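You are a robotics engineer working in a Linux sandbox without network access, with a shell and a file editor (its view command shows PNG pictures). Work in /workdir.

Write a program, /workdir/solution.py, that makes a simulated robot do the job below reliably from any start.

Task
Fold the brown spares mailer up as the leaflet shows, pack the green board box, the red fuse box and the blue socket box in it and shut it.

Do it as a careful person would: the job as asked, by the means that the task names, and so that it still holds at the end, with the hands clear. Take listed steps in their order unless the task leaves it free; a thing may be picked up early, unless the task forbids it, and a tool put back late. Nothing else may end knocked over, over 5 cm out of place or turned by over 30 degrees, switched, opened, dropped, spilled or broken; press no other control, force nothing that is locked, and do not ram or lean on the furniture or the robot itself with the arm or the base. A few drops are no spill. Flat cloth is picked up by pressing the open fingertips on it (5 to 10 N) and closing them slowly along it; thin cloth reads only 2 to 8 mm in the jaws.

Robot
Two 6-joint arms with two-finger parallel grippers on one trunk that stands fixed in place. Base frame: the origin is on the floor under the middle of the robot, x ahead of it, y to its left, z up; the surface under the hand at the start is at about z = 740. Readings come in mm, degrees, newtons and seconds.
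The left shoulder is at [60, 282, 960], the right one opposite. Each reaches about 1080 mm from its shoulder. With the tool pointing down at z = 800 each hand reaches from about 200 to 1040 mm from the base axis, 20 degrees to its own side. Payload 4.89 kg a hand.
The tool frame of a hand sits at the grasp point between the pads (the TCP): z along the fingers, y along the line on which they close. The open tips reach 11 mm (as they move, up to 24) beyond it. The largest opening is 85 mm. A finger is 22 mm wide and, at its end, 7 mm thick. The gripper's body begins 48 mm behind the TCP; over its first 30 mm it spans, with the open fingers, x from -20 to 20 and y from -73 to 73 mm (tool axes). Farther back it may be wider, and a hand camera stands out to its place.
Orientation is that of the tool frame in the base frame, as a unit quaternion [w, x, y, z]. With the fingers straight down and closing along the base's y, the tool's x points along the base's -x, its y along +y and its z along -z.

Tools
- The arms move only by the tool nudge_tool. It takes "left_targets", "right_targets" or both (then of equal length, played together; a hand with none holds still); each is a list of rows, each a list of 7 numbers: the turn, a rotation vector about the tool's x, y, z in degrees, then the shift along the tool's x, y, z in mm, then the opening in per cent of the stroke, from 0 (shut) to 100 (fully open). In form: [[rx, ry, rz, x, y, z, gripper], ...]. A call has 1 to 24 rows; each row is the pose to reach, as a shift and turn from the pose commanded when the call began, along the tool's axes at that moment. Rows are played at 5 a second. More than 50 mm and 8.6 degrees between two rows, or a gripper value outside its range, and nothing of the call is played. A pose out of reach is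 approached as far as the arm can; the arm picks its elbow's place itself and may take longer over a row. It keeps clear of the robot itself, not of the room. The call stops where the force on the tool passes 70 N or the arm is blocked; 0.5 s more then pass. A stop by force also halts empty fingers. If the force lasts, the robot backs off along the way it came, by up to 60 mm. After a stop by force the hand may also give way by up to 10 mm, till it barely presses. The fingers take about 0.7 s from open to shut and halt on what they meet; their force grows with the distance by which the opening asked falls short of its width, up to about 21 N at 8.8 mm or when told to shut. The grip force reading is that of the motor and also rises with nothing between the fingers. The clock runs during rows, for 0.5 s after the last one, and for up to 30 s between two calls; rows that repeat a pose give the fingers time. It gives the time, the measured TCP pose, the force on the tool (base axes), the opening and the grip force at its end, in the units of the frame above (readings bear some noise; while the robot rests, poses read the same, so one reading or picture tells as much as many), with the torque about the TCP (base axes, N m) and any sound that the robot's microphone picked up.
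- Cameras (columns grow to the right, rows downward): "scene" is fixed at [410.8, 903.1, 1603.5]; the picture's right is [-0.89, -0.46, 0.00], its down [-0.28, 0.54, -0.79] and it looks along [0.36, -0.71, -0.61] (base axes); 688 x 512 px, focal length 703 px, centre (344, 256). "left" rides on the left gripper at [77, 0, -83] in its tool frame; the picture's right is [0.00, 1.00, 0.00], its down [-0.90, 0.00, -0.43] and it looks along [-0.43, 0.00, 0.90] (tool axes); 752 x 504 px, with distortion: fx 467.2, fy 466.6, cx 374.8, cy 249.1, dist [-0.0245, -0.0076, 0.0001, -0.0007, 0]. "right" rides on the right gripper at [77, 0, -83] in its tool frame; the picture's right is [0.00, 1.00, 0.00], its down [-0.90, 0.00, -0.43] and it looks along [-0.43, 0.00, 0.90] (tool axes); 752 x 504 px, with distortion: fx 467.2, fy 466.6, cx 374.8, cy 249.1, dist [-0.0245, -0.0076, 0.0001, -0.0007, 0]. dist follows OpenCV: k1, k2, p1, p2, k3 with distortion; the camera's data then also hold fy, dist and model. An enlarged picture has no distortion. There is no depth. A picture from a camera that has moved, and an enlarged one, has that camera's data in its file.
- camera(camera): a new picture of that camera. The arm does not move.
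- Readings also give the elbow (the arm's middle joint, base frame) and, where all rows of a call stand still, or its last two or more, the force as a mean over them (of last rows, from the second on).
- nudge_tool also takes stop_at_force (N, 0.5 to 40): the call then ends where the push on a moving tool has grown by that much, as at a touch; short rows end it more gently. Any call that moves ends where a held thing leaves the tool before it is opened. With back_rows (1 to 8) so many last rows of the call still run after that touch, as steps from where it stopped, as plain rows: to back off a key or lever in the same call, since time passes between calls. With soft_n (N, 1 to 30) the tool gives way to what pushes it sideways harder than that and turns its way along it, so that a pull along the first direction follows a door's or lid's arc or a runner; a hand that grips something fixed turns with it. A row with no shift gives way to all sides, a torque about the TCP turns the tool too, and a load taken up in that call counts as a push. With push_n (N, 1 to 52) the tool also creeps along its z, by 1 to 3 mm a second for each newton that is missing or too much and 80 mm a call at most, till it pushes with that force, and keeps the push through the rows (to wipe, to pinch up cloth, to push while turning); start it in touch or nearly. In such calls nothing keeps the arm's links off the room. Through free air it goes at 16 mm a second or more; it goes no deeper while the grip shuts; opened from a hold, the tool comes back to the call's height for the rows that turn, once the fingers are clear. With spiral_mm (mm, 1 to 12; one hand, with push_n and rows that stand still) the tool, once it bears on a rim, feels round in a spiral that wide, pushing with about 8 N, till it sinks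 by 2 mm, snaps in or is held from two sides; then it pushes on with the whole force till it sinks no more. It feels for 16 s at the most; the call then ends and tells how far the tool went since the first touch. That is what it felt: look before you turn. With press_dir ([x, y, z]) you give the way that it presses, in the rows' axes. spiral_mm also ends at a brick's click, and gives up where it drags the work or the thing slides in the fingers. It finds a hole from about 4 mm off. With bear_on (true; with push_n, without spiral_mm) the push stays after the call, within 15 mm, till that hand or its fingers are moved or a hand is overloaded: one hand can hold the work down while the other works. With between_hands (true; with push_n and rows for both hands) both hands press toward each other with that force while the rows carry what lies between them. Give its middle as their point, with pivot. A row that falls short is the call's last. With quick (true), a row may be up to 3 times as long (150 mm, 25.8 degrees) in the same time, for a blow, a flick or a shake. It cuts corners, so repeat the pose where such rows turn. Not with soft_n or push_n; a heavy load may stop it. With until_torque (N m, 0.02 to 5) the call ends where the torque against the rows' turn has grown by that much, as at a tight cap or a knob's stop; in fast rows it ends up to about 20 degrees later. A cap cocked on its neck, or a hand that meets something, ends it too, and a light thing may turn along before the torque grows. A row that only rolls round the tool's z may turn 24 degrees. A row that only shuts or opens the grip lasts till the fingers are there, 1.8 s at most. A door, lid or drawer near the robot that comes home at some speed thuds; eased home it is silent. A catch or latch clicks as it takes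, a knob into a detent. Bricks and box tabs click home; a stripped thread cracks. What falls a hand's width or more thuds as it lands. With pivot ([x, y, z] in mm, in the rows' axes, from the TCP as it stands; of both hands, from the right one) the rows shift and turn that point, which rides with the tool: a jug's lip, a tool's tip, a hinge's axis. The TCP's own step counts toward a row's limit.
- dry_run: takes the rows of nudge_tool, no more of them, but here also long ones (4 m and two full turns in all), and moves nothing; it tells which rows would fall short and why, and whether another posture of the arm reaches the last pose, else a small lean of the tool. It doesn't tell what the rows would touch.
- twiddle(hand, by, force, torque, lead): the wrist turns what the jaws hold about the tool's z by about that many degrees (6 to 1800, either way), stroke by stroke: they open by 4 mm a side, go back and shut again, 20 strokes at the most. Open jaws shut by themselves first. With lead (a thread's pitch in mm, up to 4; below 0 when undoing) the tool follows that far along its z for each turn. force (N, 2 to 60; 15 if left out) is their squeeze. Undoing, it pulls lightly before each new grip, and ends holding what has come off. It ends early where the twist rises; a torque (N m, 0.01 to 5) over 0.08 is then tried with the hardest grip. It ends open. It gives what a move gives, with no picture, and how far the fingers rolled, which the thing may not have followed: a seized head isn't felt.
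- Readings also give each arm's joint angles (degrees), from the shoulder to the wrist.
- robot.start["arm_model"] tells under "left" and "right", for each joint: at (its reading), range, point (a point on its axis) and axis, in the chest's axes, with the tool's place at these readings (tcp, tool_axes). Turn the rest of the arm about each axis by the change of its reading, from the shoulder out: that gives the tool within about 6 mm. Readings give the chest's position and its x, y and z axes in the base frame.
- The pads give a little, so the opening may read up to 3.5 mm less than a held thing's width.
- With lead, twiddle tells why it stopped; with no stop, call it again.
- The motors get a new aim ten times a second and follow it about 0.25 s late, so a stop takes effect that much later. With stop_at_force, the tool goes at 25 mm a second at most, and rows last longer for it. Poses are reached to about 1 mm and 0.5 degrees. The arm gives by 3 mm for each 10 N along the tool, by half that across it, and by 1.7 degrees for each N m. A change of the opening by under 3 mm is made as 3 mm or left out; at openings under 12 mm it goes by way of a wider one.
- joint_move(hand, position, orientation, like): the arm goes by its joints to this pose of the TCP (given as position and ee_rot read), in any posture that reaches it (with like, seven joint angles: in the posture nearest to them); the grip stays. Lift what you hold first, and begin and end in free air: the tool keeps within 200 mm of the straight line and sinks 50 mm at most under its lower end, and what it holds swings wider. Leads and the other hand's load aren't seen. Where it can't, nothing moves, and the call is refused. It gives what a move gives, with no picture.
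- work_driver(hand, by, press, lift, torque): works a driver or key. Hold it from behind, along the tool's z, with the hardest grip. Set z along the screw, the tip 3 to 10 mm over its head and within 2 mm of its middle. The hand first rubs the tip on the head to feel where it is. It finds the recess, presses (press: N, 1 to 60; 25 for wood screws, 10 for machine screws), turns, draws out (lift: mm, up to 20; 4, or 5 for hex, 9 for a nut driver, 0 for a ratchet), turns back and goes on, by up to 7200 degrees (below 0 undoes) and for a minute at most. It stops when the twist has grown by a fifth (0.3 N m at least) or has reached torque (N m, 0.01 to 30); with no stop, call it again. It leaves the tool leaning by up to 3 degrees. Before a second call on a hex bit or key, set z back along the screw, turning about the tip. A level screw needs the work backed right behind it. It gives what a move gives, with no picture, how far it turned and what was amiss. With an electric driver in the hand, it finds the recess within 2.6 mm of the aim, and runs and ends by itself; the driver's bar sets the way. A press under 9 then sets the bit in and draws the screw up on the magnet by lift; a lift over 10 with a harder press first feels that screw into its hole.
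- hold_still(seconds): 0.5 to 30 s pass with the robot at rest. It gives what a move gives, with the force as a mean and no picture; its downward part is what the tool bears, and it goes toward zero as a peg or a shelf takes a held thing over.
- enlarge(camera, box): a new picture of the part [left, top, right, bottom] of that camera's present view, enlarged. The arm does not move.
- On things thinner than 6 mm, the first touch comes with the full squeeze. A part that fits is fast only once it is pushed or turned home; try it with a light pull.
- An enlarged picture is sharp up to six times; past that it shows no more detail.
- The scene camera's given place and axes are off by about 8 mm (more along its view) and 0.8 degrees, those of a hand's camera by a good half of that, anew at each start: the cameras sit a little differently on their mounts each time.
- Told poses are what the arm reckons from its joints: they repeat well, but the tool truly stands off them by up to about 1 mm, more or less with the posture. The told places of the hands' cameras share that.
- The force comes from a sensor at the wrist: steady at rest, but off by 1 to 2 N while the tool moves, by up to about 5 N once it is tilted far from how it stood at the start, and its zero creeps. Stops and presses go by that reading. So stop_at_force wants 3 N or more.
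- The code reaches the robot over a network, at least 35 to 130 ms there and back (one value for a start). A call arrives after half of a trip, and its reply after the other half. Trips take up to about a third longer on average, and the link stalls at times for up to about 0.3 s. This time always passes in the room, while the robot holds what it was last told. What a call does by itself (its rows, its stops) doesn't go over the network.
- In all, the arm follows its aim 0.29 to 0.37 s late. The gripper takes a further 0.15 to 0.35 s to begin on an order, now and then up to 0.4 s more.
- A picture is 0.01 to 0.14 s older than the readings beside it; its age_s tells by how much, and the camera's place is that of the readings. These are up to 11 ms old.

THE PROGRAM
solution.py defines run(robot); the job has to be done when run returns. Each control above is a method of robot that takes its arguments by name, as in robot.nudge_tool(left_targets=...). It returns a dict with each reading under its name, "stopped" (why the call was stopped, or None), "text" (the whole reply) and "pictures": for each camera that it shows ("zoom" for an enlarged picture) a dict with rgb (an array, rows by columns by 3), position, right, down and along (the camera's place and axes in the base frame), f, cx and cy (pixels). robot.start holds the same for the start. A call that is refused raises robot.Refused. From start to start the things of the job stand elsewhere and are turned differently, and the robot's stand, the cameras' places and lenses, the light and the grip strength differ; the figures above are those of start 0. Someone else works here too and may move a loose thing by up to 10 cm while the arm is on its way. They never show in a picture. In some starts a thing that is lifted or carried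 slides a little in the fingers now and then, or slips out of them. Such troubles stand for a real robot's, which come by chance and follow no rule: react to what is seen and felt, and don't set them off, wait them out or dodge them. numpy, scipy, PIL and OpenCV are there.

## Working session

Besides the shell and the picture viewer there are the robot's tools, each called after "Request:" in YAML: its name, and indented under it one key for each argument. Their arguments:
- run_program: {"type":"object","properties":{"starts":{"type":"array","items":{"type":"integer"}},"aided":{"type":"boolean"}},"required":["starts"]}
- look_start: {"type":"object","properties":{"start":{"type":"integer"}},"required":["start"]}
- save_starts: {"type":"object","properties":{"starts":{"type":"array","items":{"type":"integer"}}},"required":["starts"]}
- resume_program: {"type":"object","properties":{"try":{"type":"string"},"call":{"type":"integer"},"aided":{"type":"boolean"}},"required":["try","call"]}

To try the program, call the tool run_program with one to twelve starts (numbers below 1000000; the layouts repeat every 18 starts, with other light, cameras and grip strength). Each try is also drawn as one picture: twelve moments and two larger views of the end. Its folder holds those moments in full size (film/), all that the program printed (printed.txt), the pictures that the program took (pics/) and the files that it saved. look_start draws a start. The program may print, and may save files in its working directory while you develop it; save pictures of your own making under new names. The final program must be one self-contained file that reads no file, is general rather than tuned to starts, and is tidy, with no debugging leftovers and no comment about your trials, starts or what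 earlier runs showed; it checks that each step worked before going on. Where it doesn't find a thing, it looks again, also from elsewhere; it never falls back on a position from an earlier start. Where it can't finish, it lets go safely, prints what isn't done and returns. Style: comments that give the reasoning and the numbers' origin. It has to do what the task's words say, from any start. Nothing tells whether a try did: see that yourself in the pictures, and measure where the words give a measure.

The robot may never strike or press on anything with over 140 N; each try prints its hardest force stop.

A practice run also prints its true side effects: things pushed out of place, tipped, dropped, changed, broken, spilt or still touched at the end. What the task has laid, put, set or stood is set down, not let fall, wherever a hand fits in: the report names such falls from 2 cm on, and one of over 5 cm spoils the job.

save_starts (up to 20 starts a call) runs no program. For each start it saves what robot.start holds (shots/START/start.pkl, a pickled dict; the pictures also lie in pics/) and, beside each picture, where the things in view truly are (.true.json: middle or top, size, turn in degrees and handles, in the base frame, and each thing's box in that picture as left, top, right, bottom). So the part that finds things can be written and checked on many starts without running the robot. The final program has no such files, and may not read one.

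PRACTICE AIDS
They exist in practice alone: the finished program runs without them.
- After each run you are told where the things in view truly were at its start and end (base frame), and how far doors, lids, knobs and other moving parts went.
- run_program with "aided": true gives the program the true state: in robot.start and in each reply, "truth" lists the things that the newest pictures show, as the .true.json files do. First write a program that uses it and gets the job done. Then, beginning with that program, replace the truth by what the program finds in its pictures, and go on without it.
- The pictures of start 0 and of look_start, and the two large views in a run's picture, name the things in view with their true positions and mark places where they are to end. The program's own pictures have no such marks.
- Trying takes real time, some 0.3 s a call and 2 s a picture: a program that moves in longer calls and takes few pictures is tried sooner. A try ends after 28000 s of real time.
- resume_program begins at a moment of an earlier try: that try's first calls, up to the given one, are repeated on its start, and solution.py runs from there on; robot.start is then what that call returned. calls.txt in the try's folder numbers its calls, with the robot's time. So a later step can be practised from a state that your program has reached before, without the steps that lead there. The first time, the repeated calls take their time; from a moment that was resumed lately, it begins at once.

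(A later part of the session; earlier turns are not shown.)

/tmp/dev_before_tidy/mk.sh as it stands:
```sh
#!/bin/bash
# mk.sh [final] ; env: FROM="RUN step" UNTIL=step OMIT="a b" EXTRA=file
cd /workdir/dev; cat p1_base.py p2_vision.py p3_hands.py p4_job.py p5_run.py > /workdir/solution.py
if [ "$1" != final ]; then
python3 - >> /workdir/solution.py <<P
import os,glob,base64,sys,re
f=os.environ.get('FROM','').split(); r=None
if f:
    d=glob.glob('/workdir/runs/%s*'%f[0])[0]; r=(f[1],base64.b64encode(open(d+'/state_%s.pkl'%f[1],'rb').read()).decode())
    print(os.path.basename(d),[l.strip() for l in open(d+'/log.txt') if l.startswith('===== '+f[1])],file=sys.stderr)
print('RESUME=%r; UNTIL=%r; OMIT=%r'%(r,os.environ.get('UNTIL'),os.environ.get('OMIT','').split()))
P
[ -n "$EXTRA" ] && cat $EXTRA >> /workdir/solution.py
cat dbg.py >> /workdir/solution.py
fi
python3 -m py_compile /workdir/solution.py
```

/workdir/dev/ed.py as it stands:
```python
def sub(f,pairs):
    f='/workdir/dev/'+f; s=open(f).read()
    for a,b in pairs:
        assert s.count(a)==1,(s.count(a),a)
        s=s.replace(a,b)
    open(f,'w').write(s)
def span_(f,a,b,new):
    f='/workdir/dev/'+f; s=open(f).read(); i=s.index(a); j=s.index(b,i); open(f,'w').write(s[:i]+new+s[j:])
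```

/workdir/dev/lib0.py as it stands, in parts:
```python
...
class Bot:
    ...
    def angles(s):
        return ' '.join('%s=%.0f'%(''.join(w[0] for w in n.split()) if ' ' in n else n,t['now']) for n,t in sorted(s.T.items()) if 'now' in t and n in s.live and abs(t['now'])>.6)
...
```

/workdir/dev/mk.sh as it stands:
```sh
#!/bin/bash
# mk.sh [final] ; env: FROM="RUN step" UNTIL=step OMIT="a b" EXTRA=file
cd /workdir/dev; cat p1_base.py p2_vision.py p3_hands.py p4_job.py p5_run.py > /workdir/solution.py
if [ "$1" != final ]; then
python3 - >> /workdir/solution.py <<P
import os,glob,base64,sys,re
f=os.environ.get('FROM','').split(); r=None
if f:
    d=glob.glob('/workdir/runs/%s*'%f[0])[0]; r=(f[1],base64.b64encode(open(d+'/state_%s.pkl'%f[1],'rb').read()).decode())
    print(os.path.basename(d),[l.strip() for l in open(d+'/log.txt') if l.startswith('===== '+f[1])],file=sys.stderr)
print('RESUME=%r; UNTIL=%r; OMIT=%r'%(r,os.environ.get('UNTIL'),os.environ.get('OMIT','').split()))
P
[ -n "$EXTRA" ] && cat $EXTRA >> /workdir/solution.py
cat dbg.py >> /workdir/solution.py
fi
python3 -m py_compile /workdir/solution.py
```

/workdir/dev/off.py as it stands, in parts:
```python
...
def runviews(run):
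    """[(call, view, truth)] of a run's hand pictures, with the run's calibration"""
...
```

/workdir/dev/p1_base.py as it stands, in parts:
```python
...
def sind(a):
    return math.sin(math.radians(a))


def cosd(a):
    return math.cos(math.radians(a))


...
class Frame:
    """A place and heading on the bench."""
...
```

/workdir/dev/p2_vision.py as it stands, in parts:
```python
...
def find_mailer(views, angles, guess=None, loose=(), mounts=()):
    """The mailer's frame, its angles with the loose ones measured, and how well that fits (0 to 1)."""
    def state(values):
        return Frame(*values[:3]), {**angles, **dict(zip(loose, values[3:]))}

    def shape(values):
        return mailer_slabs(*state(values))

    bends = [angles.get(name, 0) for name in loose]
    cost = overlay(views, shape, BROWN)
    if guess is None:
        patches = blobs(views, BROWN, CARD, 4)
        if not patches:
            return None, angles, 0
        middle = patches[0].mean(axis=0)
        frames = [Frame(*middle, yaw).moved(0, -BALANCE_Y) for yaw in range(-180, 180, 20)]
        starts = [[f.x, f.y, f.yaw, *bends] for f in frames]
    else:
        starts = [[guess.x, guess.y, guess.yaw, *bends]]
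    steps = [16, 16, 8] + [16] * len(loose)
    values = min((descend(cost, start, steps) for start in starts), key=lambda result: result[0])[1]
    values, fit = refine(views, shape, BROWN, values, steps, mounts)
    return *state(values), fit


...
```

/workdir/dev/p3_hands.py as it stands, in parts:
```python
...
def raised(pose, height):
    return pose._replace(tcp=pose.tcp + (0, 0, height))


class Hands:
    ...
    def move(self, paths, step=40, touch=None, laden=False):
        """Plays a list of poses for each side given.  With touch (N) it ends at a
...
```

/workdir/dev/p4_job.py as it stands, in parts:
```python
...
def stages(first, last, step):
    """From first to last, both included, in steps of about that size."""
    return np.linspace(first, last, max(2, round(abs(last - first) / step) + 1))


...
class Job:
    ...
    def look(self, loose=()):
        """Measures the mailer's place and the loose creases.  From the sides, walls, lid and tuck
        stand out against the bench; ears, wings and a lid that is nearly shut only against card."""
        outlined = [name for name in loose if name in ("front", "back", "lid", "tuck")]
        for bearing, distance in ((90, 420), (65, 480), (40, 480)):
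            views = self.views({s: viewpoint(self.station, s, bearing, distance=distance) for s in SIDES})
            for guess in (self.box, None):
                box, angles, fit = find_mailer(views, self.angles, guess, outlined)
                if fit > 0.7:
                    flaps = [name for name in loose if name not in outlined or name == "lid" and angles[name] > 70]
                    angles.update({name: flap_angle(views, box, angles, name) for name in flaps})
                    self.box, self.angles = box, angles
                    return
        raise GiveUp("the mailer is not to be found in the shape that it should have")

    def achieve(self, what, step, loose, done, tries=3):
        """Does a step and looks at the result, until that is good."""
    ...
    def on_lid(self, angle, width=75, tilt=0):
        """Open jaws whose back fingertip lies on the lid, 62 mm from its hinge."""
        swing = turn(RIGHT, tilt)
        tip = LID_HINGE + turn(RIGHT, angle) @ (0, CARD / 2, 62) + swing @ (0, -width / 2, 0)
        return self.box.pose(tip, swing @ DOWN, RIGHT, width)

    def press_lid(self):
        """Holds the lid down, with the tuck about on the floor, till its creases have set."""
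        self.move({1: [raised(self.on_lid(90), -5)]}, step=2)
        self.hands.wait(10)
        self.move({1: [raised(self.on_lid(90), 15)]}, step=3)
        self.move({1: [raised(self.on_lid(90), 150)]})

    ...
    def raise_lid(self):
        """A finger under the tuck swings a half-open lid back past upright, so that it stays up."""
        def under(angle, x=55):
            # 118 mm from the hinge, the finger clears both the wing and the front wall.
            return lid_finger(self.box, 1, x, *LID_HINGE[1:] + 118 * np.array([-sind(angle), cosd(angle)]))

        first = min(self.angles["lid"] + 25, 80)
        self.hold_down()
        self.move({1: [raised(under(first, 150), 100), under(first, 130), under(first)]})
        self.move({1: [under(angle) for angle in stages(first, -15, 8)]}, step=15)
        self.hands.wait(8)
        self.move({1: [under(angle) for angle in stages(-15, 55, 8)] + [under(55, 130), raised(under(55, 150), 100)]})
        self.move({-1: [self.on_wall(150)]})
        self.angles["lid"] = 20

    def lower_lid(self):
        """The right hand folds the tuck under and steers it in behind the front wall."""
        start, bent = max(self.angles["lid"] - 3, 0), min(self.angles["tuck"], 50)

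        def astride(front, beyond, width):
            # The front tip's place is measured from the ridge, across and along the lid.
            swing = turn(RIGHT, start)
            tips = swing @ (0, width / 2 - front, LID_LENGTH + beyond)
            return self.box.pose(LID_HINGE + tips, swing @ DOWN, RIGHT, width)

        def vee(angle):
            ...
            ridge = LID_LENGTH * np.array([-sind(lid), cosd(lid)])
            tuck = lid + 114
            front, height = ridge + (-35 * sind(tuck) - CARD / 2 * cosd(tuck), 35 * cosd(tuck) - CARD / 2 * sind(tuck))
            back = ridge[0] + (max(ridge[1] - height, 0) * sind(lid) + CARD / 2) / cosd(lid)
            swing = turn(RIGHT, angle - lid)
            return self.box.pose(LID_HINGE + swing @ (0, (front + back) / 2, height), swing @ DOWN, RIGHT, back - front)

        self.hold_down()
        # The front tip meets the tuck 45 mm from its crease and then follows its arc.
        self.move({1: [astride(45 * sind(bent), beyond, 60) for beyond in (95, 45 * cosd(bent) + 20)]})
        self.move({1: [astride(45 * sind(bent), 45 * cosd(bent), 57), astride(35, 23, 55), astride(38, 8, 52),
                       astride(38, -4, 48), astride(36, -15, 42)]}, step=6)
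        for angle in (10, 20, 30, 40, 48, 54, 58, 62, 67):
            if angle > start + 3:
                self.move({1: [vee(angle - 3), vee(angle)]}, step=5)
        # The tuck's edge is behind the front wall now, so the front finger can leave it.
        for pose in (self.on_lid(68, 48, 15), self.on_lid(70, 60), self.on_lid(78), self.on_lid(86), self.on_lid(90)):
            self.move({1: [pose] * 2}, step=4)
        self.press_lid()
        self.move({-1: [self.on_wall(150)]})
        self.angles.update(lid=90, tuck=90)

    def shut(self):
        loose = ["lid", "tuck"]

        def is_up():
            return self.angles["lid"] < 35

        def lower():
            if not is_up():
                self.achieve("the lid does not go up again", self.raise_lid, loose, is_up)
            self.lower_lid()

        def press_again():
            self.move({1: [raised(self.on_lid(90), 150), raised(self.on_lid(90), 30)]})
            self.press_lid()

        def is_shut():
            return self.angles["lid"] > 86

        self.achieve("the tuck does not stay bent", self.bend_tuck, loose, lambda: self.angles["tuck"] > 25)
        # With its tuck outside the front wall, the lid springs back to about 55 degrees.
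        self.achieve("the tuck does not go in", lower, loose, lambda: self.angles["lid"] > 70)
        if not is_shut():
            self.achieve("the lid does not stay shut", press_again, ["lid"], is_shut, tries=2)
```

```bash
cd /workdir; cut -c1-190 $(ls -d runs/* | tail -1)/log.txt
```

```text
===== shut after call 263
264 look:726 |l -170 -41 303 F0 -1 -1 w85.2 g0.0|r 180 -34 303 F1 -1 0 w85.2 g0.1 | M 4 10 1 y0.1 t0|lfe=90 liw=98 llw=98 low=90 lwt=82 lid=53 rfe=90 rlw=97 row=90 rwt=81 tf=47
SEE fit 0.98 at 664 -1 -90.8 err [0.3 0.8] -0.2 lid=54 tuck=49 | riw=98 t0.3
267 hold_down:1381 |l -99 0 70 F1 -1 0 w70.4 g0.1 | M 0 1 1 y-0.2 t0|bw=91 fw=91 lbe=90
268 hold_down:1382 |l -99 0 60 F-4 -6 24 w69.6 g9.0 | M 0 1 1 y-0.2 t0|
269 raise_lid:1403 |l -100 1 59 F-2 -3 12 w71.6 g4.4|r 55 -61 85 F5 -2 -1 w0.0 g17.9 | M 0 1 2 y-0.2 t0|
270 raise_lid:1404 |l -100 1 59 F-2 -3 12 w71.6 g4.2|r 55 77 179 F3 -3 0 w0.0 g18.3 | M 1 1 1 y-0.2 t0|lid=-24 tf=39
271 raise_lid:1404 |l -100 1 59 F-2 -3 12 w71.6 g3.9|r 55 85 177 F3 -3 0 w0.0 g18.4 | M 1 1 1 y-0.2 t0|bw=89 lid=-28
272 raise_lid:1405 |l -100 1 59 F-2 -2 12 w71.6 g4.2|r 55 85 177 F3 -3 0 w0.0 g18.2 | M 1 1 1 y-0.2 t0|
273 raise_lid:1406 |l -100 1 59 F-2 -2 12 w71.6 g4.3|r 149 -42 231 F3 -2 -1 w0.0 g17.9 | M 1 1 1 y-0.2 t0|lid=-5 tf=47
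274 raise_lid:1407 |l -99 0 144 F0 -1 -1 w69.2 g0.1 | M 1 1 1 y-0.2 t0| STOP stopped in row 3 (left hand): the held thing left the tool; the comman
275 raise_lid:1407 |l -99 0 211 F0 -1 0 w69.2 g0.0|r 151 -42 230 F3 -2 0 w0.0 g18.3 | M 1 1 1 y-0.2 t0|
276 look:726 |l -173 -48 303 F1 -1 -1 w85.2 g0.1|r 177 -43 302 F1 -1 -1 w85.2 g0.1 | M 1 1 1 y-0.2 t0|
SEE fit 0.99 at 665 -1 -90.9 err [ 0.5 -0.1] -0.1 lid=-6 tuck=46 |  t0.2
279 hold_down:1381 |l -99 0 70 F0 -1 0 w70.4 g0.0 | M 1 -0 1 y-0.1 t0|
280 hold_down:1382 |l -99 1 60 F0 -2 13 w72.4 g5.0 | M 1 -0 1 y-0.1 t0|
281 lower_lid:1433 |l -99 1 60 F0 -1 14 w71.6 g4.6|r 20 52 218 F0 -1 0 w60.4 g0.1 | M 1 -0 1 y-0.1 t0|
282 lower_lid:1434 |l -100 1 60 F0 -2 13 w71.6 g4.7|r 20 40 152 F0 0 0 w42.4 g0.1 | M 1 -0 1 y-0.1 t0|lid=-2
283 lower_lid:1438 |l -100 1 60 F0 -1 13 w71.6 g4.2|r 21 27 152 F3 1 10 w41.6 g11.9 | M 1 -0 1 y-0.1 t0|bw=91 lid=5 tf=36
284 lower_lid:1438 |l -100 0 60 F0 -1 13 w71.2 g3.8|r 21 14 147 F4 -3 18 w46.4 g10.2 | M 1 -0 1 y-0.1 t0|bw=89 lid=16 tf=30
285 lower_lid:1438 |l -100 0 60 F0 -1 12 w71.2 g4.5|r 21 3 137 F3 -4 18 w57.2 g11.9 | M 1 -0 1 y-0.1 t0|lid=24 tf=33
286 lower_lid:1438 |l -100 0 60 F0 -1 12 w71.2 g4.5|r 21 -5 126 F4 -5 18 w66.4 g12.9 | M 1 -0 1 y-0.1 t0|lid=29 tf=39
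287 lower_lid:1438 |l -100 0 60 F0 -1 12 w71.2 g4.1|r 21 -12 117 F4 -6 18 w66.4 g13.6 | M 1 -0 1 y-0.1 t0|lid=37
288 lower_lid:1438 |l -100 0 60 F0 -1 13 w71.2 g3.9|r 21 -17 109 F4 -6 16 w66.4 g13.5 | M 1 -0 1 y-0.1 t0|lid=44
289 lower_lid:1438 |l -100 0 60 F0 -1 12 w71.2 g4.1|r 21 -20 104 F4 -7 15 w66.4 g12.8 | M 1 -0 1 y-0.1 t0|lid=49
290 lower_lid:1438 |l -100 0 60 F0 -1 12 w71.2 g3.6|r 21 -23 98 F4 -8 15 w66.8 g13.2 | M 1 -0 1 y-0.1 t0|lid=54
291 lower_lid:1438 |l -100 0 60 F0 -1 13 w71.2 g3.8|r 21 -25 91 F5 -9 14 w66.8 g13.4 | M 1 -0 1 y-0.1 t0|lid=59
292 lower_lid:1441 |l -100 1 60 F0 -1 12 w71.6 g4.0|r 21 -28 91 F3 -9 9 w71.6 g11.3 | M 0 4 1 y0.9 t0| G(-38 5 11 y-89 t0)  R(35 -21 11 y0 t0)  B(34 23 11 y0 t0) lid=67 tf=8
293 lower_lid:1441 |r 20 -35 88 F1 -3 3 w58.0 g2.0 | M -1 12 2 y0.9 t0| G(-39 11 11 y-89 t0)  R(36 -14 11 y0 t0)  B(34 31 11 y0 t0) lid=73 tf=-40 STOP stopped in row 3 (right hand): the held
294 lower_lid:1441 |l -99 2 60 F0 -1 17 w72.0 g6.2|r 20 -34 85 F1 -4 4 w60.0 g2.9 | M -1 15 1 y0.9 t0| G(-39 14 11 y-88 t0)  R(36 -11 11 y0 t0)  B(34 34 11 y1 t0) lid=75
295 lower_lid:1441 |l -99 3 60 F0 -1 18 w72.4 g6.5|r 20 -40 77 F-2 3 3 w76.0 g2.9 | M 0 15 1 y0.9 t0|tf=-24
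296 lower_lid:1441 |l -99 2 60 F0 -1 17 w72.0 g5.9|r 20 -42 69 F0 1 4 w76.4 g3.1 | M 0 15 1 y0.9 t0|lid=84 tf=-33
297 lower_lid:1441 |l -99 2 60 F0 -1 17 w72.0 g5.8|r 21 -43 65 F-1 1 4 w76.4 g3.2 | M 0 15 1 y0.9 t0|lid=87 tf=-35
298 press_lid:1371 |l -99 2 60 F-1 -1 17 w72.0 g5.6|r 21 -43 63 F2 -2 11 w76.8 g6.2 | M 0 15 1 y0.9 t0|
299 press_lid:1372 |l -99 2 60 F-1 -1 17 w72.0 g5.8|r 21 -43 63 F2 -2 11 w76.8 g6.5 | M 0 15 1 y0.9 t0|
300 press_lid:1373 |l -99 2 60 F0 -1 17 w72.0 g5.3|r 20 -44 78 F0 -1 1 w74.8 g1.6 | M 0 15 1 y0.9 t0|lid=78 tf=-20
301 press_lid:1374 |l -99 3 61 F0 -2 4 w69.6 g0.3|r 20 -43 154 F0 -1 0 w74.0 g0.1 | M 0 15 1 y0.9 t0|lid=55 tf=-6 STOP stopped in row 3 (right hand): the held thing left the tool; the comma
302 press_lid:1374 |l -100 2 60 F1 0 15 w72.0 g5.0|r 21 -44 214 F0 0 0 w74.0 g0.0 | M 0 15 1 y0.9 t0|
303 lower_lid:1443 |l -99 0 142 F0 -1 0 w69.2 g0.1 | M 0 15 1 y1.9 t0| STOP stopped in row 3 (left hand): the held thing left the tool; the comman
304 lower_lid:1443 |l -99 0 211 F1 0 -1 w69.2 g0.1|r 20 -45 214 F0 0 0 w74.0 g0.1 | M 0 15 1 y1.9 t0|
305 look:726 |l -175 -50 303 F1 -1 0 w85.2 g0.0|r 176 -44 303 F1 -1 0 w84.8 g0.0 | M 0 15 1 y1.9 t0|
SEE fit 1.00 at 679 -1 -89.6 err [0.7 0.6] 0.6 lid=55 tuck=-8 |  t0.2
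308 hold_down:1381 |l -99 0 70 F1 -1 1 w70.4 g0.0 | M 1 1 1 y0.6 t0|
309 hold_down:1382 |l -99 1 60 F0 -3 15 w70.8 g5.5 | M 1 1 1 y0.6 t0|
310 raise_lid:1403 |l -99 1 60 F0 -2 13 w71.2 g4.5|r 56 -62 83 F5 -2 0 w0.0 g19.5 | M 1 1 2 y0.6 t0|
311 raise_lid:1404 |l -99 1 60 F0 -2 13 w71.2 g4.5|r 55 77 178 F3 -3 0 w0.0 g19.2 | M 1 1 1 y-0.4 t0|lid=-15
312 raise_lid:1404 |l -99 1 60 F0 -2 13 w71.2 g4.8|r 55 84 176 F2 -3 0 w0.0 g19.2 | M 1 1 1 y-0.4 t0|lid=-19
313 raise_lid:1405 |l -99 1 60 F0 -2 13 w71.2 g4.2|r 55 84 177 F3 -2 0 w0.0 g19.4 | M 1 1 1 y-0.4 t0|
314 raise_lid:1406 |l -99 0 60 F0 -2 12 w70.8 g4.2|r 150 -42 231 F3 -2 0 w0.0 g19.7 | M 1 1 1 y-0.4 t0|lid=-5
315 raise_lid:1407 |l -99 0 143 F1 -1 -1 w69.2 g0.1 | M 1 1 1 y0.6 t0| STOP stopped in row 3 (left hand): the held thing left the tool; the comman
316 raise_lid:1407 |l -99 0 212 F1 -1 -1 w69.2 g0.1|r 150 -42 230 F3 -2 0 w0.0 g19.3 | M 1 1 1 y0.6 t0|
317 look:726 |l -175 -60 303 F0 -1 -1 w85.2 g0.0|r 174 -62 303 F1 -1 -1 w85.2 g0.0 | M 1 1 1 y0.6 t0|
SEE fit 1.00 at 679 -2 -89.6 err [0.3 0.5] 0.6 lid=-7 tuck=-2 |  t0.2
320 hold_down:1381 |l -99 0 70 F0 -1 0 w70.0 g0.1 | M 0 1 1 y0.6 t0|
321 hold_down:1382 |l -99 1 60 F0 -2 14 w71.2 g4.8 | M 0 1 1 y0.6 t0|
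322 lower_lid:1433 |l -99 1 60 F-1 -3 13 w71.2 g5.2|r 20 86 232 F0 -1 0 w60.0 g0.1 | M 0 1 1 y0.6 t0|
323 lower_lid:1434 |l -99 1 60 F0 -3 12 w71.2 g4.8|r 20 40 155 F0 0 5 w42.0 g0.7 | M 0 1 1 y0.6 t0|lid=10 tf=-34
324 lower_lid:1438 |l -99 1 60 F0 -3 13 w71.2 g4.9|r 20 25 147 F0 -1 4 w33.2 g0.2 | M 0 1 1 y0.6 t0|lid=22 tf=-48
325 lower_lid:1438 |l -99 1 60 F0 -2 12 w71.2 g4.6|r 20 12 138 F1 -1 5 w36.4 g0.0 | M 0 1 1 y0.6 t0|lid=26 tf=-43
326 lower_lid:1438 |l -99 1 60 F0 -3 12 w71.2 g4.4|r 20 1 126 F0 -1 5 w39.2 g0.1 | M 0 1 1 y0.6 t0|lid=36 tf=-60
327 lower_lid:1438 |l -99 1 60 F0 -3 12 w71.2 g4.8|r 20 -6 114 F-1 -1 4 w42.4 g0.2 | M 0 1 1 y0.6 t0|lid=46 tf=-73
328 lower_lid:1438 |l -99 1 60 F0 -2 12 w71.2 g4.7|r 20 -13 104 F-1 -2 4 w42.4 g0.0 | M 0 1 1 y0.6 t0|lid=54
329 lower_lid:1438 |l -99 1 60 F0 -2 13 w71.2 g4.4|r 20 -16 98 F0 -2 4 w42.4 g0.1 | M 0 1 1 y0.6 t0|lid=59
330 lower_lid:1438 |l -99 1 60 F0 -2 13 w71.2 g4.2|r 20 -18 92 F0 -2 4 w42.4 g0.1 | M 0 1 1 y0.6 t0|lid=64
331 lower_lid:1438 |l -99 1 60 F0 -2 13 w71.2 g4.2|r 20 -20 87 F0 -3 3 w42.4 g0.0 | M 0 1 1 y0.6 t0|lid=68
332 lower_lid:1438 |l -99 1 60 F0 -2 12 w71.2 g4.6|r 20 -23 80 F0 -3 4 w42.4 g0.0 | M 0 1 1 y0.6 t0|lid=73
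333 lower_lid:1441 |l -99 1 60 F0 -2 12 w71.2 g3.8|r 20 -27 82 F-1 -3 3 w48.4 g0.1 | M 0 1 1 y0.6 t0|lid=70 tf=-82
334 lower_lid:1441 |l -99 1 60 F0 -2 12 w71.2 g4.4|r 20 -34 86 F0 -2 4 w60.4 g0.1 | M 0 1 1 y0.6 t0|lid=67 tf=-90
335 lower_lid:1441 |l -99 1 60 F-1 -2 12 w71.2 g4.7|r 20 -44 78 F1 -1 3 w75.6 g0.8 | M 0 1 1 y0.6 t0|lid=75 tf=-92
336 lower_lid:1441 |l -99 1 60 F0 -2 12 w71.2 g4.1|r 20 -45 71 F-1 0 3 w77.6 g3.5 | M 0 1 1 y0.6 t0|lid=82 tf=-54
337 lower_lid:1441 |l -99 1 60 F0 -2 12 w71.2 g4.5|r 20 -45 66 F0 -2 4 w74.4 g1.9 | M 0 1 1 y0.6 t0|lid=87 tf=-57
338 press_lid:1371 |l -99 1 60 F0 -2 12 w71.2 g4.1|r 20 -45 63 F1 -4 9 w75.6 g4.8 | M 0 1 1 y0.6 t0|
339 press_lid:1372 |l -99 1 60 F0 -2 12 w71.2 g3.8|r 20 -45 63 F1 -3 9 w75.6 g5.2 | M 0 1 1 y0.6 t0|
340 press_lid:1373 |l -99 1 60 F0 -2 12 w71.2 g4.0|r 20 -45 79 F0 -2 1 w73.6 g1.0 | M 0 1 1 y0.6 t0|lid=79 tf=-45
341 press_lid:1374 |l -99 1 60 F0 -2 13 w71.2 g4.5|r 20 -46 214 F0 0 0 w73.6 g0.1 | M 0 1 1 y0.6 t0|bw=91 lid=55 tf=-38
342 lower_lid:1443 |l -99 0 144 F0 -1 0 w69.2 g0.1 | M 0 1 1 y-0.4 t0| STOP stopped in row 3 (left hand): the held thing left the tool; the comman
343 lower_lid:1443 |l -99 0 211 F0 -1 -1 w69.2 g0.1|r 21 -44 213 F0 -1 0 w73.6 g0.1 | M 0 1 1 y-0.4 t0|
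344 look:726 |l -176 -60 303 F1 -1 0 w85.2 g0.1|r 175 -63 303 F1 -1 0 w85.2 g0.1 | M 0 1 1 y-0.4 t0|
SEE fit 0.88 at 680 -2 -89.6 err [0.1 0.5] -0.4 lid=79 tuck=96 |  t0.2
FLAP lid 92 54.8 True
END 346
```

```bash
cd /workdir; cat > /tmp/e.py <<'E'
exec(open('/workdir/dev/ed.py').read())
sub('p4_job.py',[
('stages(first, -15, 8)','stages(first, -7, 8)'),('stages(-15, 55, 8)','stages(-7, 55, 8)'),
('''        self.angles["lid"] = 20
''','''        self.angles["lid"] = 0
'''),
('start, bent = max(self.angles["lid"] - 3, 0), min','start, bent = self.angles["lid"] - 2, min'),
('''        # The front tip meets the tuck 45 mm from its crease and then follows its arc.
        self.move({1: [astride(45 * sind(bent), beyond, 60) for beyond in (95, 45 * cosd(bent) + 20)]})
        self.move({1: [astride(45 * sind(bent), 45 * cosd(bent), 57), astride(35, 23, 55), astride(38, 8, 52),
                       astride(38, -4, 48), astride(36, -15, 42)]}, step=6)
''','''        # The front tip meets the tuck 40 mm from its crease, well short of its edge, and follows its arc.
        front, beyond = 40 * sind(bent), 40 * cosd(bent)
        self.move({1: [astride(front, 95, 60), astride(front, beyond + 20, 60)]})
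        self.move({1: [astride(front, beyond, 57), astride(34, 21, 55), astride(38, 8, 52),
                       astride(38, -4, 48), astride(36, -15, 42)]}, step=6)
'''),
('name == "lid" and angles[name] > 70]','name == "lid" and angles[name] > 67]'),
])
s=open('/workdir/dev/p4_job.py').read(); i=s.index('    def shut(self):')
open('/workdir/dev/p4_job.py','w').write(s[:i]+'''    def shut(self):
        loose = ["lid", "tuck"]

        def is_up():
            return self.angles.get("lid", 0) < 35

        def is_bent():
            return self.angles.get("tuck", 0) > 30

        def tuck_in():
            if not is_up():
                self.achieve("the lid does not go up again", self.raise_lid, loose, is_up)
            if not is_bent():
                self.achieve("the tuck does not stay bent", self.bend_tuck, loose, is_bent)
            self.lower_lid()

        def press_again():
            self.move({1: [raised(self.on_lid(90), 150), raised(self.on_lid(90), 30)]})
            self.press_lid()

        def is_shut():
            return self.angles["lid"] > 86

        # With its tuck outside the front wall, the lid springs back to about 55 degrees.
        self.achieve("the tuck does not go in", tuck_in, loose, lambda: self.angles["lid"] > 67)
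        if not is_shut():
            self.achieve("the lid does not stay shut", press_again, ["lid"], is_shut, tries=2)
''')
sub('p2_vision.py',[('''        starts = [[guess.x, guess.y, guess.yaw, *bends]]
''','''        # A fold that failed has sprung back, in part or nearly all the way.
        starts = [[guess.x, guess.y, guess.yaw, *np.multiply(bends, part)] for part in (1, 0.6, 0.2)]
''')])
E
python3 /tmp/e.py; awk 'length>120' dev/p*.py; cat > /tmp/t.py <<'E'
exec(open('/workdir/dev/off.py').read())
A={'front': 90, 'back': 90, ('front ear', -1): 88, ('back ear', -1): 88, ('front ear', 1): 88, ('back ear', 1): 88, ('outer', -1): 90, ('top', -1): 81, ('inner', -1): 99, ('wing', -1): 98, ('outer', 1): 90, ('top', 1): 81, ('inner', 1): 99, ('wing', 1): 95}
W=runviews('074')
for k in range(0,len(W),2):
    V=[w[1]() for w in W[k:k+2]]; T={**W[k][2],**W[k+1][2]}
    A['lid'],A['tuck']=90,90
    box,a,fit=find_mailer(V,A,Frame(672,-1,-90),['lid','tuck']); print('%.0f %.0f %.2f'%(a['lid'],a['tuck'],fit),T.get('lid',{}).get('now'),T.get('tuck flap',{}).get('now'))
E
python3 /tmp/t.py; cat > dev/x_nobend.py <<'E'
_sh=Job.shut
def _s(self):
    self.angles.update(lid=90,tuck=90); self.look(['lid','tuck']); _sh(self)
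Job.shut=_s
E
EXTRA=/workdir/dev/x_nobend.py FROM="065_start7021 shut" dev/mk.sh
```

```text
54 49 0.98 53.3 46.9
-6 46 0.99 -5.0 46.7
55 -8 1.00 54.7 -6.2
-7 -2 1.00 -5.0 -5.5
55 108 0.97 54.8 -38.0
065_start7021 ['===== shut after call 263']
```

Request:
resume_program:
  try: "065_start7021"
  call: 296
  aided: true

```text
start 7021: the program ran to its end; ended at 968 s after 121 calls; force stops 0; side effects: none; picture: runs/075_start7021/film.png
truly, at the start (base frame, mm): brown spares mailer middle [819.0, 4.0, 741.0], turned 64.0 degrees; green board box middle [960.0, 376.0, 748.0], turned -15.0 degrees; brown spares mailer inside top [816.0, 5.0, 743.0], turned 64.0 degrees; red fuse box middle [876.0, -273.0, 748.0], turned 96.0 degrees; blue socket box middle [1006.0, -285.0, 748.0], turned -73.0 degrees; brown spares mailer right lid wing middle [715.0, 171.0, 741.0], turned to 0.0 degrees (shut 90.0, open 0.0); brown spares mailer right back ear middle [795.0, 142.0, 741.0], turned to 0.0 degrees (shut 90.0, open 0.0); brown spares mailer left inner wall middle [735.0, -168.0, 741.0], turned to 0.0 degrees (shut 90.0, open 0.0); brown spares mailer tuck flap middle [598.0, 113.0, 741.0], turned to -0.0 degrees (shut 90.0, open 0.0); brown spares mailer left wall top middle [749.0, -138.0, 741.0], turned to 0.0 degrees (shut 90.0, open 0.0); brown spares mailer lid middle [669.0, 78.0, 741.0], turned to -0.0 degrees (shut 90.0, open 0.0); brown spares mailer left back ear middle [694.0, -62.0, 741.0], turned to 0.0 degrees (shut 90.0, open 0.0); brown spares mailer right inner wall middle [904.0, 175.0, 741.0], turned to 0.0 degrees (shut 90.0, open 0.0); brown spares mailer left outer wall middle [764.0, -108.0, 741.0], turned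 to -0.0 degrees (shut 90.0, open 0.0); brown spares mailer right wall top middle [889.0, 145.0, 741.0], turned to 0.0 degrees (shut 90.0, open 0.0); brown spares mailer left lid wing middle [623.0, -16.0, 741.0], turned to 0.0 degrees (shut 90.0, open 0.0)
truly, at the end (base frame, mm): brown spares mailer right wall top middle [705.0, -106.0, 803.0], turned to 81.4 degrees (shut 90.0, open 0.0); brown spares mailer left wall top middle [681.0, 73.0, 803.0], turned to 82.3 degrees (shut 90.0, open 0.0); brown spares mailer right lid wing middle [705.0, -95.0, 778.0], turned to 97.0 degrees (shut 90.0, open 0.0); brown spares mailer right outer wall middle [705.0, -109.0, 772.0], turned to 89.6 degrees (shut 90.0, open 0.0); brown spares mailer right inner wall middle [704.0, -102.0, 774.0], turned to 97.9 degrees (shut 90.0, open 0.0); brown spares mailer left outer wall middle [680.0, 76.0, 772.0], turned to 89.6 degrees (shut 90.0, open 0.0); brown spares mailer left lid wing middle [683.0, 62.0, 778.0], turned to 97.7 degrees (shut 90.0, open 0.0); brown spares mailer left inner wall middle [681.0, 69.0, 773.0], turned to 96.9 degrees (shut 90.0, open 0.0); brown spares mailer lid middle [693.0, -17.0, 800.0], turned to 91.5 degrees (shut 90.0, open 0.0); brown spares mailer front wall middle [639.0, -24.0, 772.0], turned to 89.3 degrees (shut 90.0, open 0.0); brown spares mailer tuck flap middle [642.0, -24.0, 771.0], turned to 88.1 degrees (shut 90.0, open 0.0); brown spares mailer back wall middle [746.0, -10.0, 772.0], turned to 91.0 degrees (shut 90.0, open 0.0)
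truly, parts that move: brown spares mailer right lid wing turns from 90 (shut) to 0 (open) degrees: 0 at the start, 0 to 97.2 on the way, 97 at the end; brown spares mailer right back ear turns from 90 (shut) to 0 (open) degrees: 0 at the start, 0 to 0 on the way, 0 at the end; brown spares mailer left inner wall turns from 90 (shut) to 0 (open) degrees: 0 at the start, 0 to 97.5 on the way, 96.9 at the end; brown spares mailer tuck flap turns from 90 (shut) to 0 (open) degrees: -0 at the start, -0 to 116 on the way, 88.1 at the end; brown spares mailer left wall top turns from 90 (shut) to 0 (open) degrees: 0 at the start, 0 to 82.3 on the way, 82.3 at the end; brown spares mailer lid turns from 90 (shut) to 0 (open) degrees: -0 at the start, -22.4 to 91.5 on the way, 91.5 at the end; brown spares mailer left back ear turns from 90 (shut) to 0 (open) degrees: 0 at the start, 0 to 90 on the way, 89.5 at the end; brown spares mailer right inner wall turns from 90 (shut) to 0 (open) degrees: 0 at the start, 0 to 98 on the way, 97.9 at the end
The mailer is folded, packed and shut.
```

```bash
cd /workdir; cut -c1-170 $(ls -d runs/* | tail -1)/log.txt | sed 's/|l [^|]*|r/|r/'
```

```text
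===== shut after call 263
264 look:727 |r 180 -34 303 F1 -1 0 w85.2 g0.0 | M 4 10 1 y0.1 t0|bw=91 fw=91 liw=98 llw=98 low=90 lwt=82 lid=53 riw=98 rlw=97 row=90 r
SEE fit 0.98 at 664 -1 -90.8 err [0.1 0.6] -0.2 lid=54 tuck=49 |  t0.4
267 hold_down:1382 |l -98 0 70 F0 -1 0 w70.4 g0.1 | M 0 1 1 y-0.2 t0|
268 hold_down:1383 |l -100 1 59 F-1 -1 11 w72.8 g3.7 | M 1 1 1 y-0.2 t0|
269 raise_lid:1404 |r 55 -61 85 F5 -1 0 w0.0 g18.4 | M 1 1 2 y-0.2 t0|
270 raise_lid:1405 |r 55 -59 95 F5 -3 0 w0.0 g18.5 | M 1 -0 2 y-0.2 t0|lid=47 STOP stopped in row 3 (left hand): the held thing left the to
271 raise_lid:1405 |r 55 69 180 F3 -3 0 w0.0 g18.5 | M 2 -0 1 y-1.2 t0|bw=89 lid=-22 tf=38
272 raise_lid:1406 |r 55 69 180 F3 -2 0 w0.0 g17.8 | M 2 -0 1 y-1.2 t0|
273 raise_lid:1407 |r 150 -42 230 F3 -2 0 w0.0 g17.9 | M 2 -0 1 y-1.2 t0|lid=-5 tf=47
274 raise_lid:1408 |l -98 0 140 F0 -1 0 w68.4 g0.1 | M 2 -0 1 y-1.2 t0| STOP stopped in row 3 (left hand): the held thing left the tool; the comman
275 raise_lid:1408 |r 150 -42 230 F3 -2 0 w0.0 g18.3 | M 2 -0 1 y-1.2 t0|
276 look:727 |r 176 -44 303 F1 -1 0 w84.8 g0.1 | M 2 -0 1 y-1.2 t0|
SEE fit 0.89 at 665 -2 -92.1 err [ 0.6 -0.5] 0.1 lid=-7 tuck=39 | lfe=90 rfe=90 t0.4
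279 hold_down:1382 |l -99 0 70 F0 -1 1 w70.4 g0.0 | M 1 -0 1 y0.1 t0|lbe=90
280 hold_down:1383 |l -99 1 60 F0 -2 13 w70.8 g5.2 | M 1 -0 1 y0.1 t0|
281 lower_lid:1435 |r 115 7 282 F1 -1 0 w60.0 g0.0 | M 2 1 1 y0.1 t0| G(-37 2 10 y-89 t0)  R(36 -25 10 y0 t0)  STOP stopped in row 3 (left hand): the held thing left the 
282 lower_lid:1435 |r 20 83 216 F0 -1 0 w60.0 g0.1 | M 2 1 1 y0.1 t0|
283 lower_lid:1436 |r 20 53 159 F2 -3 13 w43.6 g3.9 | M 2 1 1 y0.1 t0|lid=10 tf=102
284 lower_lid:1440 |r 20 24 150 F3 -5 11 w34.4 g4.1 | M 2 1 1 y0.1 t0|bw=86 lid=30 tf=111
285 lower_lid:1440 |r 21 10 139 F2 -3 4 w33.6 g1.4 | M 4 11 1 y5.1 t0| G(-34 9 10 y-84 t0)  R(41 -12 10 y4 t0)  B(36 32 10 y5 t0) bw=89 lid=40 tf=88 STOP stopped in row 4
286 lower_lid:1440 |r 20 12 136 F5 -5 6 w33.6 g2.1 | M 5 14 1 y7.1 t0| G(-34 11 10 y-83 t0)  R(41 -7 10 y5 t0)  B(36 36 10 y6 t0) tf=92
287 lower_lid:1440 |r 21 3 125 F4 -4 5 w37.6 g1.8 | M 5 14 1 y7.1 t0|lid=49 tf=90
288 lower_lid:1440 |r 20 -5 111 F2 -3 3 w42.4 g1.0 | M 5 14 1 y7.1 t0|lid=58 tf=84
289 lower_lid:1440 |r 21 -11 101 F2 -4 3 w42.4 g1.3 | M 5 14 1 y7.1 t0|lid=65
290 lower_lid:1440 |r 20 -15 94 F2 -4 3 w42.4 g2.0 | M 5 14 1 y7.1 t0|lid=70 tf=82
291 lower_lid:1440 |r 20 -17 89 F1 -3 2 w42.0 g0.5 | M 5 14 1 y7.1 t0|lid=74
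292 lower_lid:1440 |r 20 -19 85 F0 -4 2 w42.4 g1.6 | M 5 14 1 y7.1 t0|lid=77
293 lower_lid:1440 |r 20 -21 78 F1 -5 3 w42.4 g1.8 | M 5 15 1 y7.1 t0|lid=81 tf=76
294 lower_lid:1443 |r 20 -24 80 F-1 -2 1 w48.4 g0.2 | M 5 15 1 y7.1 t0|lid=72 tf=71
295 lower_lid:1443 |r 20 -31 84 F0 0 2 w60.8 g0.0 | M 5 15 1 y7.1 t0|tf=63
296 lower_lid:1443 |r 20 -41 76 F0 0 2 w76.0 g1.1 | M 5 14 1 y7.1 t0|lid=78
297 lower_lid:1443 |r 20 -43 68 F1 0 3 w76.0 g1.1 | M 5 14 1 y7.1 t0|lid=85 tf=59
298 lower_lid:1443 |r 20 -42 66 F1 1 8 w77.2 g3.3 | M 5 14 1 y7.1 t0|tf=53
299 press_lid:1372 |r 19 -41 64 F3 3 13 w78.0 g6.5 | M 5 14 1 y7.1 t0|tf=48
300 press_lid:1373 |r 19 -40 64 F1 3 12 w77.6 g6.1 | M 5 14 1 y7.1 t0|tf=44
301 press_lid:1374 |r 19 -43 78 F0 0 1 w75.2 g0.4 | M 5 14 1 y7.1 t0|lid=78 tf=50
302 press_lid:1375 |r 20 -44 212 F0 -1 0 w75.2 g0.1 | M 5 14 1 y7.1 t0|bw=91 lid=54
303 lower_lid:1445 |l -99 1 210 F0 -1 -1 w68.8 g0.0 | M 6 14 1 y7.1 t0|
304 look:727 |r 175 -40 302 F1 -1 -1 w85.2 g0.0 | M 6 14 1 y7.1 t0|
SEE fit 0.98 at 677 -8 -85.2 err [0.6 0.5] 0.2 lid=54 tuck=52 |  t0.4
307 hold_down:1382 |l -99 0 70 F1 -1 0 w70.0 g0.0 | M 1 1 1 y0.2 t0|
308 hold_down:1383 |l -99 1 61 F1 -2 13 w71.2 g4.1 | M 1 1 1 y0.2 t0|
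309 raise_lid:1404 |r 55 -59 84 F4 -2 0 w0.0 g15.1 | M 1 1 2 y0.2 t0|
310 raise_lid:1405 |r 55 70 179 F3 -3 0 w0.0 g15.3 | M 1 1 3 y0.2 t1| G(-39 1 11 y-89 t1)  R(33 -25 12 y0 t1) bw=89 lid=-21 tf=41
311 raise_lid:1406 |r 55 70 179 F3 -3 0 w0.0 g15.0 | M 1 1 1 y0.2 t0| R(34 -25 10 y0 t0) 
312 raise_lid:1407 |r 150 -42 229 F3 -2 0 w0.0 g14.9 | M 1 1 1 y0.2 t0|lid=-5 tf=50
313 raise_lid:1408 |l -99 1 143 F1 -1 -1 w69.2 g0.1 | M 1 1 1 y0.2 t0| STOP stopped in row 3 (left hand): the held thing left the tool; the comman
314 raise_lid:1408 |r 149 -42 230 F3 -2 0 w0.0 g14.6 | M 1 1 1 y0.2 t0|
315 look:727 |r 162 -73 303 F1 -1 -1 w85.2 g0.1 | M 1 1 1 y0.2 t0|
SEE fit 0.99 at 679 -8 -84.9 err [ 0.6 -0.9] -0.1 lid=-6 tuck=50 |  t0.4
318 hold_down:1382 |l -99 0 70 F1 -1 0 w70.4 g0.2 | M 1 -1 1 y-0.1 t0|
319 hold_down:1383 |l -99 0 60 F-1 -2 12 w64.8 g0.1 | M 1 1 2 y-0.1 t0| G(-39 2 11 y89 t0) 
320 lower_lid:1435 |r 19 76 211 F1 0 0 w60.0 g0.0 | M 2 0 1 y-0.1 t0|
321 lower_lid:1436 |r 20 75 203 F0 0 0 w57.2 g0.0 | M 4 1 1 y-0.1 t0| G(-36 3 11 y89 t0)  R(37 -25 11 y-1 t0)  B(36 20 11 y0 t0)  STOP stopped in row 2 (left hand): the h
322 lower_lid:1436 |r 19 52 157 F1 -2 7 w43.2 g2.1 | M 4 1 1 y-0.1 t0|lid=6 tf=108
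323 lower_lid:1440 |r 20 24 147 F0 -3 6 w34.0 g2.0 | M 4 1 1 y-0.1 t0|lid=22 tf=116
324 lower_lid:1440 |r 20 11 138 F1 -4 6 w34.4 g2.6 | M 4 2 1 y-0.1 t0|lid=32
325 lower_lid:1440 |r 20 0 127 F1 -5 6 w38.4 g2.6 | M 4 2 1 y-0.1 t0|lid=42 tf=112
326 lower_lid:1440 |r 20 -8 113 F0 -4 4 w42.4 g2.1 | M 5 3 1 y0.9 t0| R(37 -23 11 y-1 t0)  B(36 22 11 y0 t0) lid=50 tf=110
327 lower_lid:1440 |r 20 -14 104 F0 -5 3 w42.4 g2.1 | M 5 3 1 y0.9 t0|lid=58
328 lower_lid:1440 |r 20 -18 96 F0 -2 1 w42.0 g1.4 | M 6 9 1 y1.9 t0| G(-34 9 11 y-88 t0)  R(40 -17 11 y0 t0)  B(38 27 11 y1 t0) tf=98 STOP stopped in row 2 (left hand): 
329 lower_lid:1440 |r 20 -15 95 F0 -4 2 w42.0 g1.4 | M 7 10 1 y1.9 t0|tf=101
330 lower_lid:1440 |r 20 -17 92 F-1 -2 3 w42.4 g1.7 | M 7 10 1 y1.9 t0|lid=60
331 lower_lid:1440 |r 20 -18 90 F2 -1 10 w44.4 g6.6 | M 7 10 1 y1.9 t0|
332 lower_lid:1440 |r 20 -19 89 F0 1 18 w45.6 g14.1 | M 7 10 1 y1.9 t0|lid=58 tf=105
333 lower_lid:1443 |r 20 -25 81 F-2 -1 2 w48.0 g2.3 | M 7 10 1 y1.9 t0|lid=69 tf=84
334 lower_lid:1443 |r 20 -32 85 F0 1 1 w60.4 g1.2 | M 7 10 1 y1.9 t0|tf=67
335 lower_lid:1443 |r 20 -42 77 F0 1 2 w76.0 g1.8 | M 7 10 1 y1.9 t0|lid=77
336 lower_lid:1443 |r 20 -44 69 F0 0 3 w75.6 g1.3 | M 7 10 1 y1.9 t0|lid=84 tf=62
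337 lower_lid:1443 |r 20 -43 67 F0 1 7 w76.4 g2.7 | M 7 10 1 y1.9 t0|tf=57
338 press_lid:1372 |r 20 -42 65 F0 2 11 w78.0 g5.9 | M 7 10 1 y1.9 t0|lid=86 tf=52
339 press_lid:1373 |r 20 -42 64 F0 2 10 w77.6 g4.9 | M 7 10 1 y1.9 t0|tf=49
340 press_lid:1374 |r 20 -44 79 F0 0 1 w75.6 g0.3 | M 7 10 1 y1.9 t0|lid=76 tf=54
341 press_lid:1375 |r 20 -45 213 F0 0 0 w75.2 g0.2 | M 7 10 1 y1.9 t0|bw=91 lid=53
342 lower_lid:1445 |l -99 1 210 F0 -1 0 w68.8 g0.1 | M 7 10 1 y1.9 t0|
343 look:727 |r 162 -75 302 F1 -1 -1 w85.2 g0.1 | M 7 10 1 y1.9 t0|
SEE fit 0.98 at 688 -13 -82.8 err [0.7 0.4] -0.2 lid=54 tuck=55 |  t0.4
346 hold_down:1382 |l -99 0 68 F0 -1 1 w70.0 g0.1 | M 1 0 1 y-0.2 t0|
347 hold_down:1383 |l -99 1 60 F0 -1 16 w71.6 g5.5 | M 1 0 1 y-0.2 t0|
348 raise_lid:1404 |r 55 -61 85 F3 -2 0 w0.0 g19.6 | M 1 0 1 y-0.2 t0|lid=50
349 raise_lid:1405 |r 55 69 179 F3 -3 0 w0.0 g19.5 | M 1 0 1 y-0.2 t0|bw=89 lid=-22 tf=44
350 raise_lid:1406 |r 55 70 179 F3 -3 0 w0.0 g19.7 | M 1 0 1 y-0.2 t0|
351 raise_lid:1407 |r 150 -42 230 F3 -2 -1 w0.0 g19.6 | M 1 0 1 y-0.2 t0|lid=-5 tf=54
352 raise_lid:1408 |l -98 0 141 F1 -1 0 w60.8 g0.1 | M 1 0 1 y-0.2 t0| STOP stopped in row 3 (left hand): the held thing left the tool; the comman
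353 raise_lid:1408 |r 150 -41 230 F3 -2 0 w0.0 g18.6 | M 1 0 1 y-0.2 t0|
354 look:727 |r 153 -90 302 F1 -1 0 w85.2 g0.1 | M 1 0 1 y-0.2 t0|
SEE fit 0.99 at 690 -13 -82.5 err [ 0.8 -0.8] -0.5 lid=-6 tuck=53 |  t0.4
357 hold_down:1382 |l -99 0 69 F1 -1 0 w70.0 g0.1 | M 1 -1 1 y-0.5 t0|
358 hold_down:1383 |l -100 1 60 F0 -2 11 w73.6 g3.5 | M 1 0 1 y-0.5 t0| B(33 18 11 y0 t0) 
359 lower_lid:1435 |r 20 75 212 F0 -1 0 w60.4 g0.0 | M 3 1 1 y-0.5 t0| G(-39 2 11 y89 t0)  R(34 -27 11 y-1 t0)  STOP stopped in row 8 (left
360 lower_lid:1435 |r 20 76 212 F0 0 0 w60.4 g0.1 | M 3 1 1 y-0.5 t0|
361 lower_lid:1436 |r 20 53 156 F1 -2 5 w43.2 g1.9 | M 3 1 1 y-0.5 t0|lid=3 tf=109
362 lower_lid:1440 |r 20 24 147 F-1 -3 5 w34.0 g1.6 | M 3 1 1 y-0.5 t0|lid=19 tf=116
363 lower_lid:1440 |r 20 12 138 F-1 -3 5 w34.0 g2.3 | M 3 1 1 y-0.5 t0|lid=28
364 lower_lid:1440 |r 20 1 126 F-1 -4 5 w38.0 g3.0 | M 3 1 1 y-0.5 t0|lid=39
365 lower_lid:1440 |r 20 -7 113 F-1 -4 3 w42.0 g2.1 | M 3 2 1 y-0.5 t0| B(35 19 11 y0 t0) lid=48 tf=113
366 lower_lid:1440 |r 20 -13 104 F1 -5 3 w42.0 g2.3 | M 3 2 1 y-0.5 t0| R(35 -25 11 y-1 t0) lid=56
367 lower_lid:1440 |r 20 -17 96 F0 -5 3 w42.0 g1.9 | M 3 2 1 y0.5 t0|lid=62
368 lower_lid:1440 |r 20 -20 91 F1 -4 2 w41.6 g1.6 | M 3 3 1 y0.5 t0|lid=65 tf=110
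369 lower_lid:1440 |r 20 -21 86 F0 -5 2 w42.0 g1.9 | M 3 3 1 y0.5 t0|lid=69
370 lower_lid:1440 |r 20 -23 79 F-1 -4 2 w41.6 g1.8 | M 3 3 1 y0.5 t0|lid=74
371 lower_lid:1443 |r 20 -26 81 F-1 -1 0 w47.6 g0.0 | M 3 3 1 y0.5 t0|tf=101
372 lower_lid:1443 |r 20 -33 85 F0 0 0 w59.6 g0.1 | M 3 3 1 y0.5 t0|
373 lower_lid:1443 |r 20 -42 78 F0 1 2 w75.2 g1.1 | M 3 3 1 y0.5 t0|
374 lower_lid:1443 |r 20 -44 70 F1 -1 3 w75.2 g0.9 | M 3 3 1 y0.5 t0|lid=83 tf=96
375 lower_lid:1443 |r 20 -45 65 F0 0 3 w75.2 g0.9 | M 3 3 1 y0.5 t0|lid=88 tf=92
376 press_lid:1372 |r 20 -44 61 F1 0 5 w75.6 g1.6 | M 3 3 1 y0.5 t0|lid=92 tf=88
377 press_lid:1373 |r 20 -44 61 F1 0 5 w75.6 g1.6 | M 3 3 1 y0.5 t0|
378 press_lid:1374 |r 21 -45 79 F0 0 0 w74.8 g0.1 | M 3 3 1 y0.5 t0|
379 press_lid:1375 |r 20 -45 214 F0 -1 0 w74.8 g0.2 | M 3 3 1 y0.5 t0|bw=91
380 lower_lid:1445 |l -100 0 153 F1 -1 0 w79.6 g0.1 | M 4 3 1 y0.5 t0| STOP stopped in row 3 (left hand): the held thing left the tool; the comman
381 lower_lid:1445 |r 20 -44 214 F0 -1 0 w74.8 g0.1 | M 4 3 1 y0.5 t0|
382 look:727 |r 152 -92 303 F1 -1 0 w85.2 g0.1 | M 4 3 1 y0.5 t0|
SEE fit 0.98 at 692 -16 -82.3 err [0.7 0.5] 0.3 lid=82 tuck=91 |  t0.3
FLAP lid 94 91.5 True
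END 384
```

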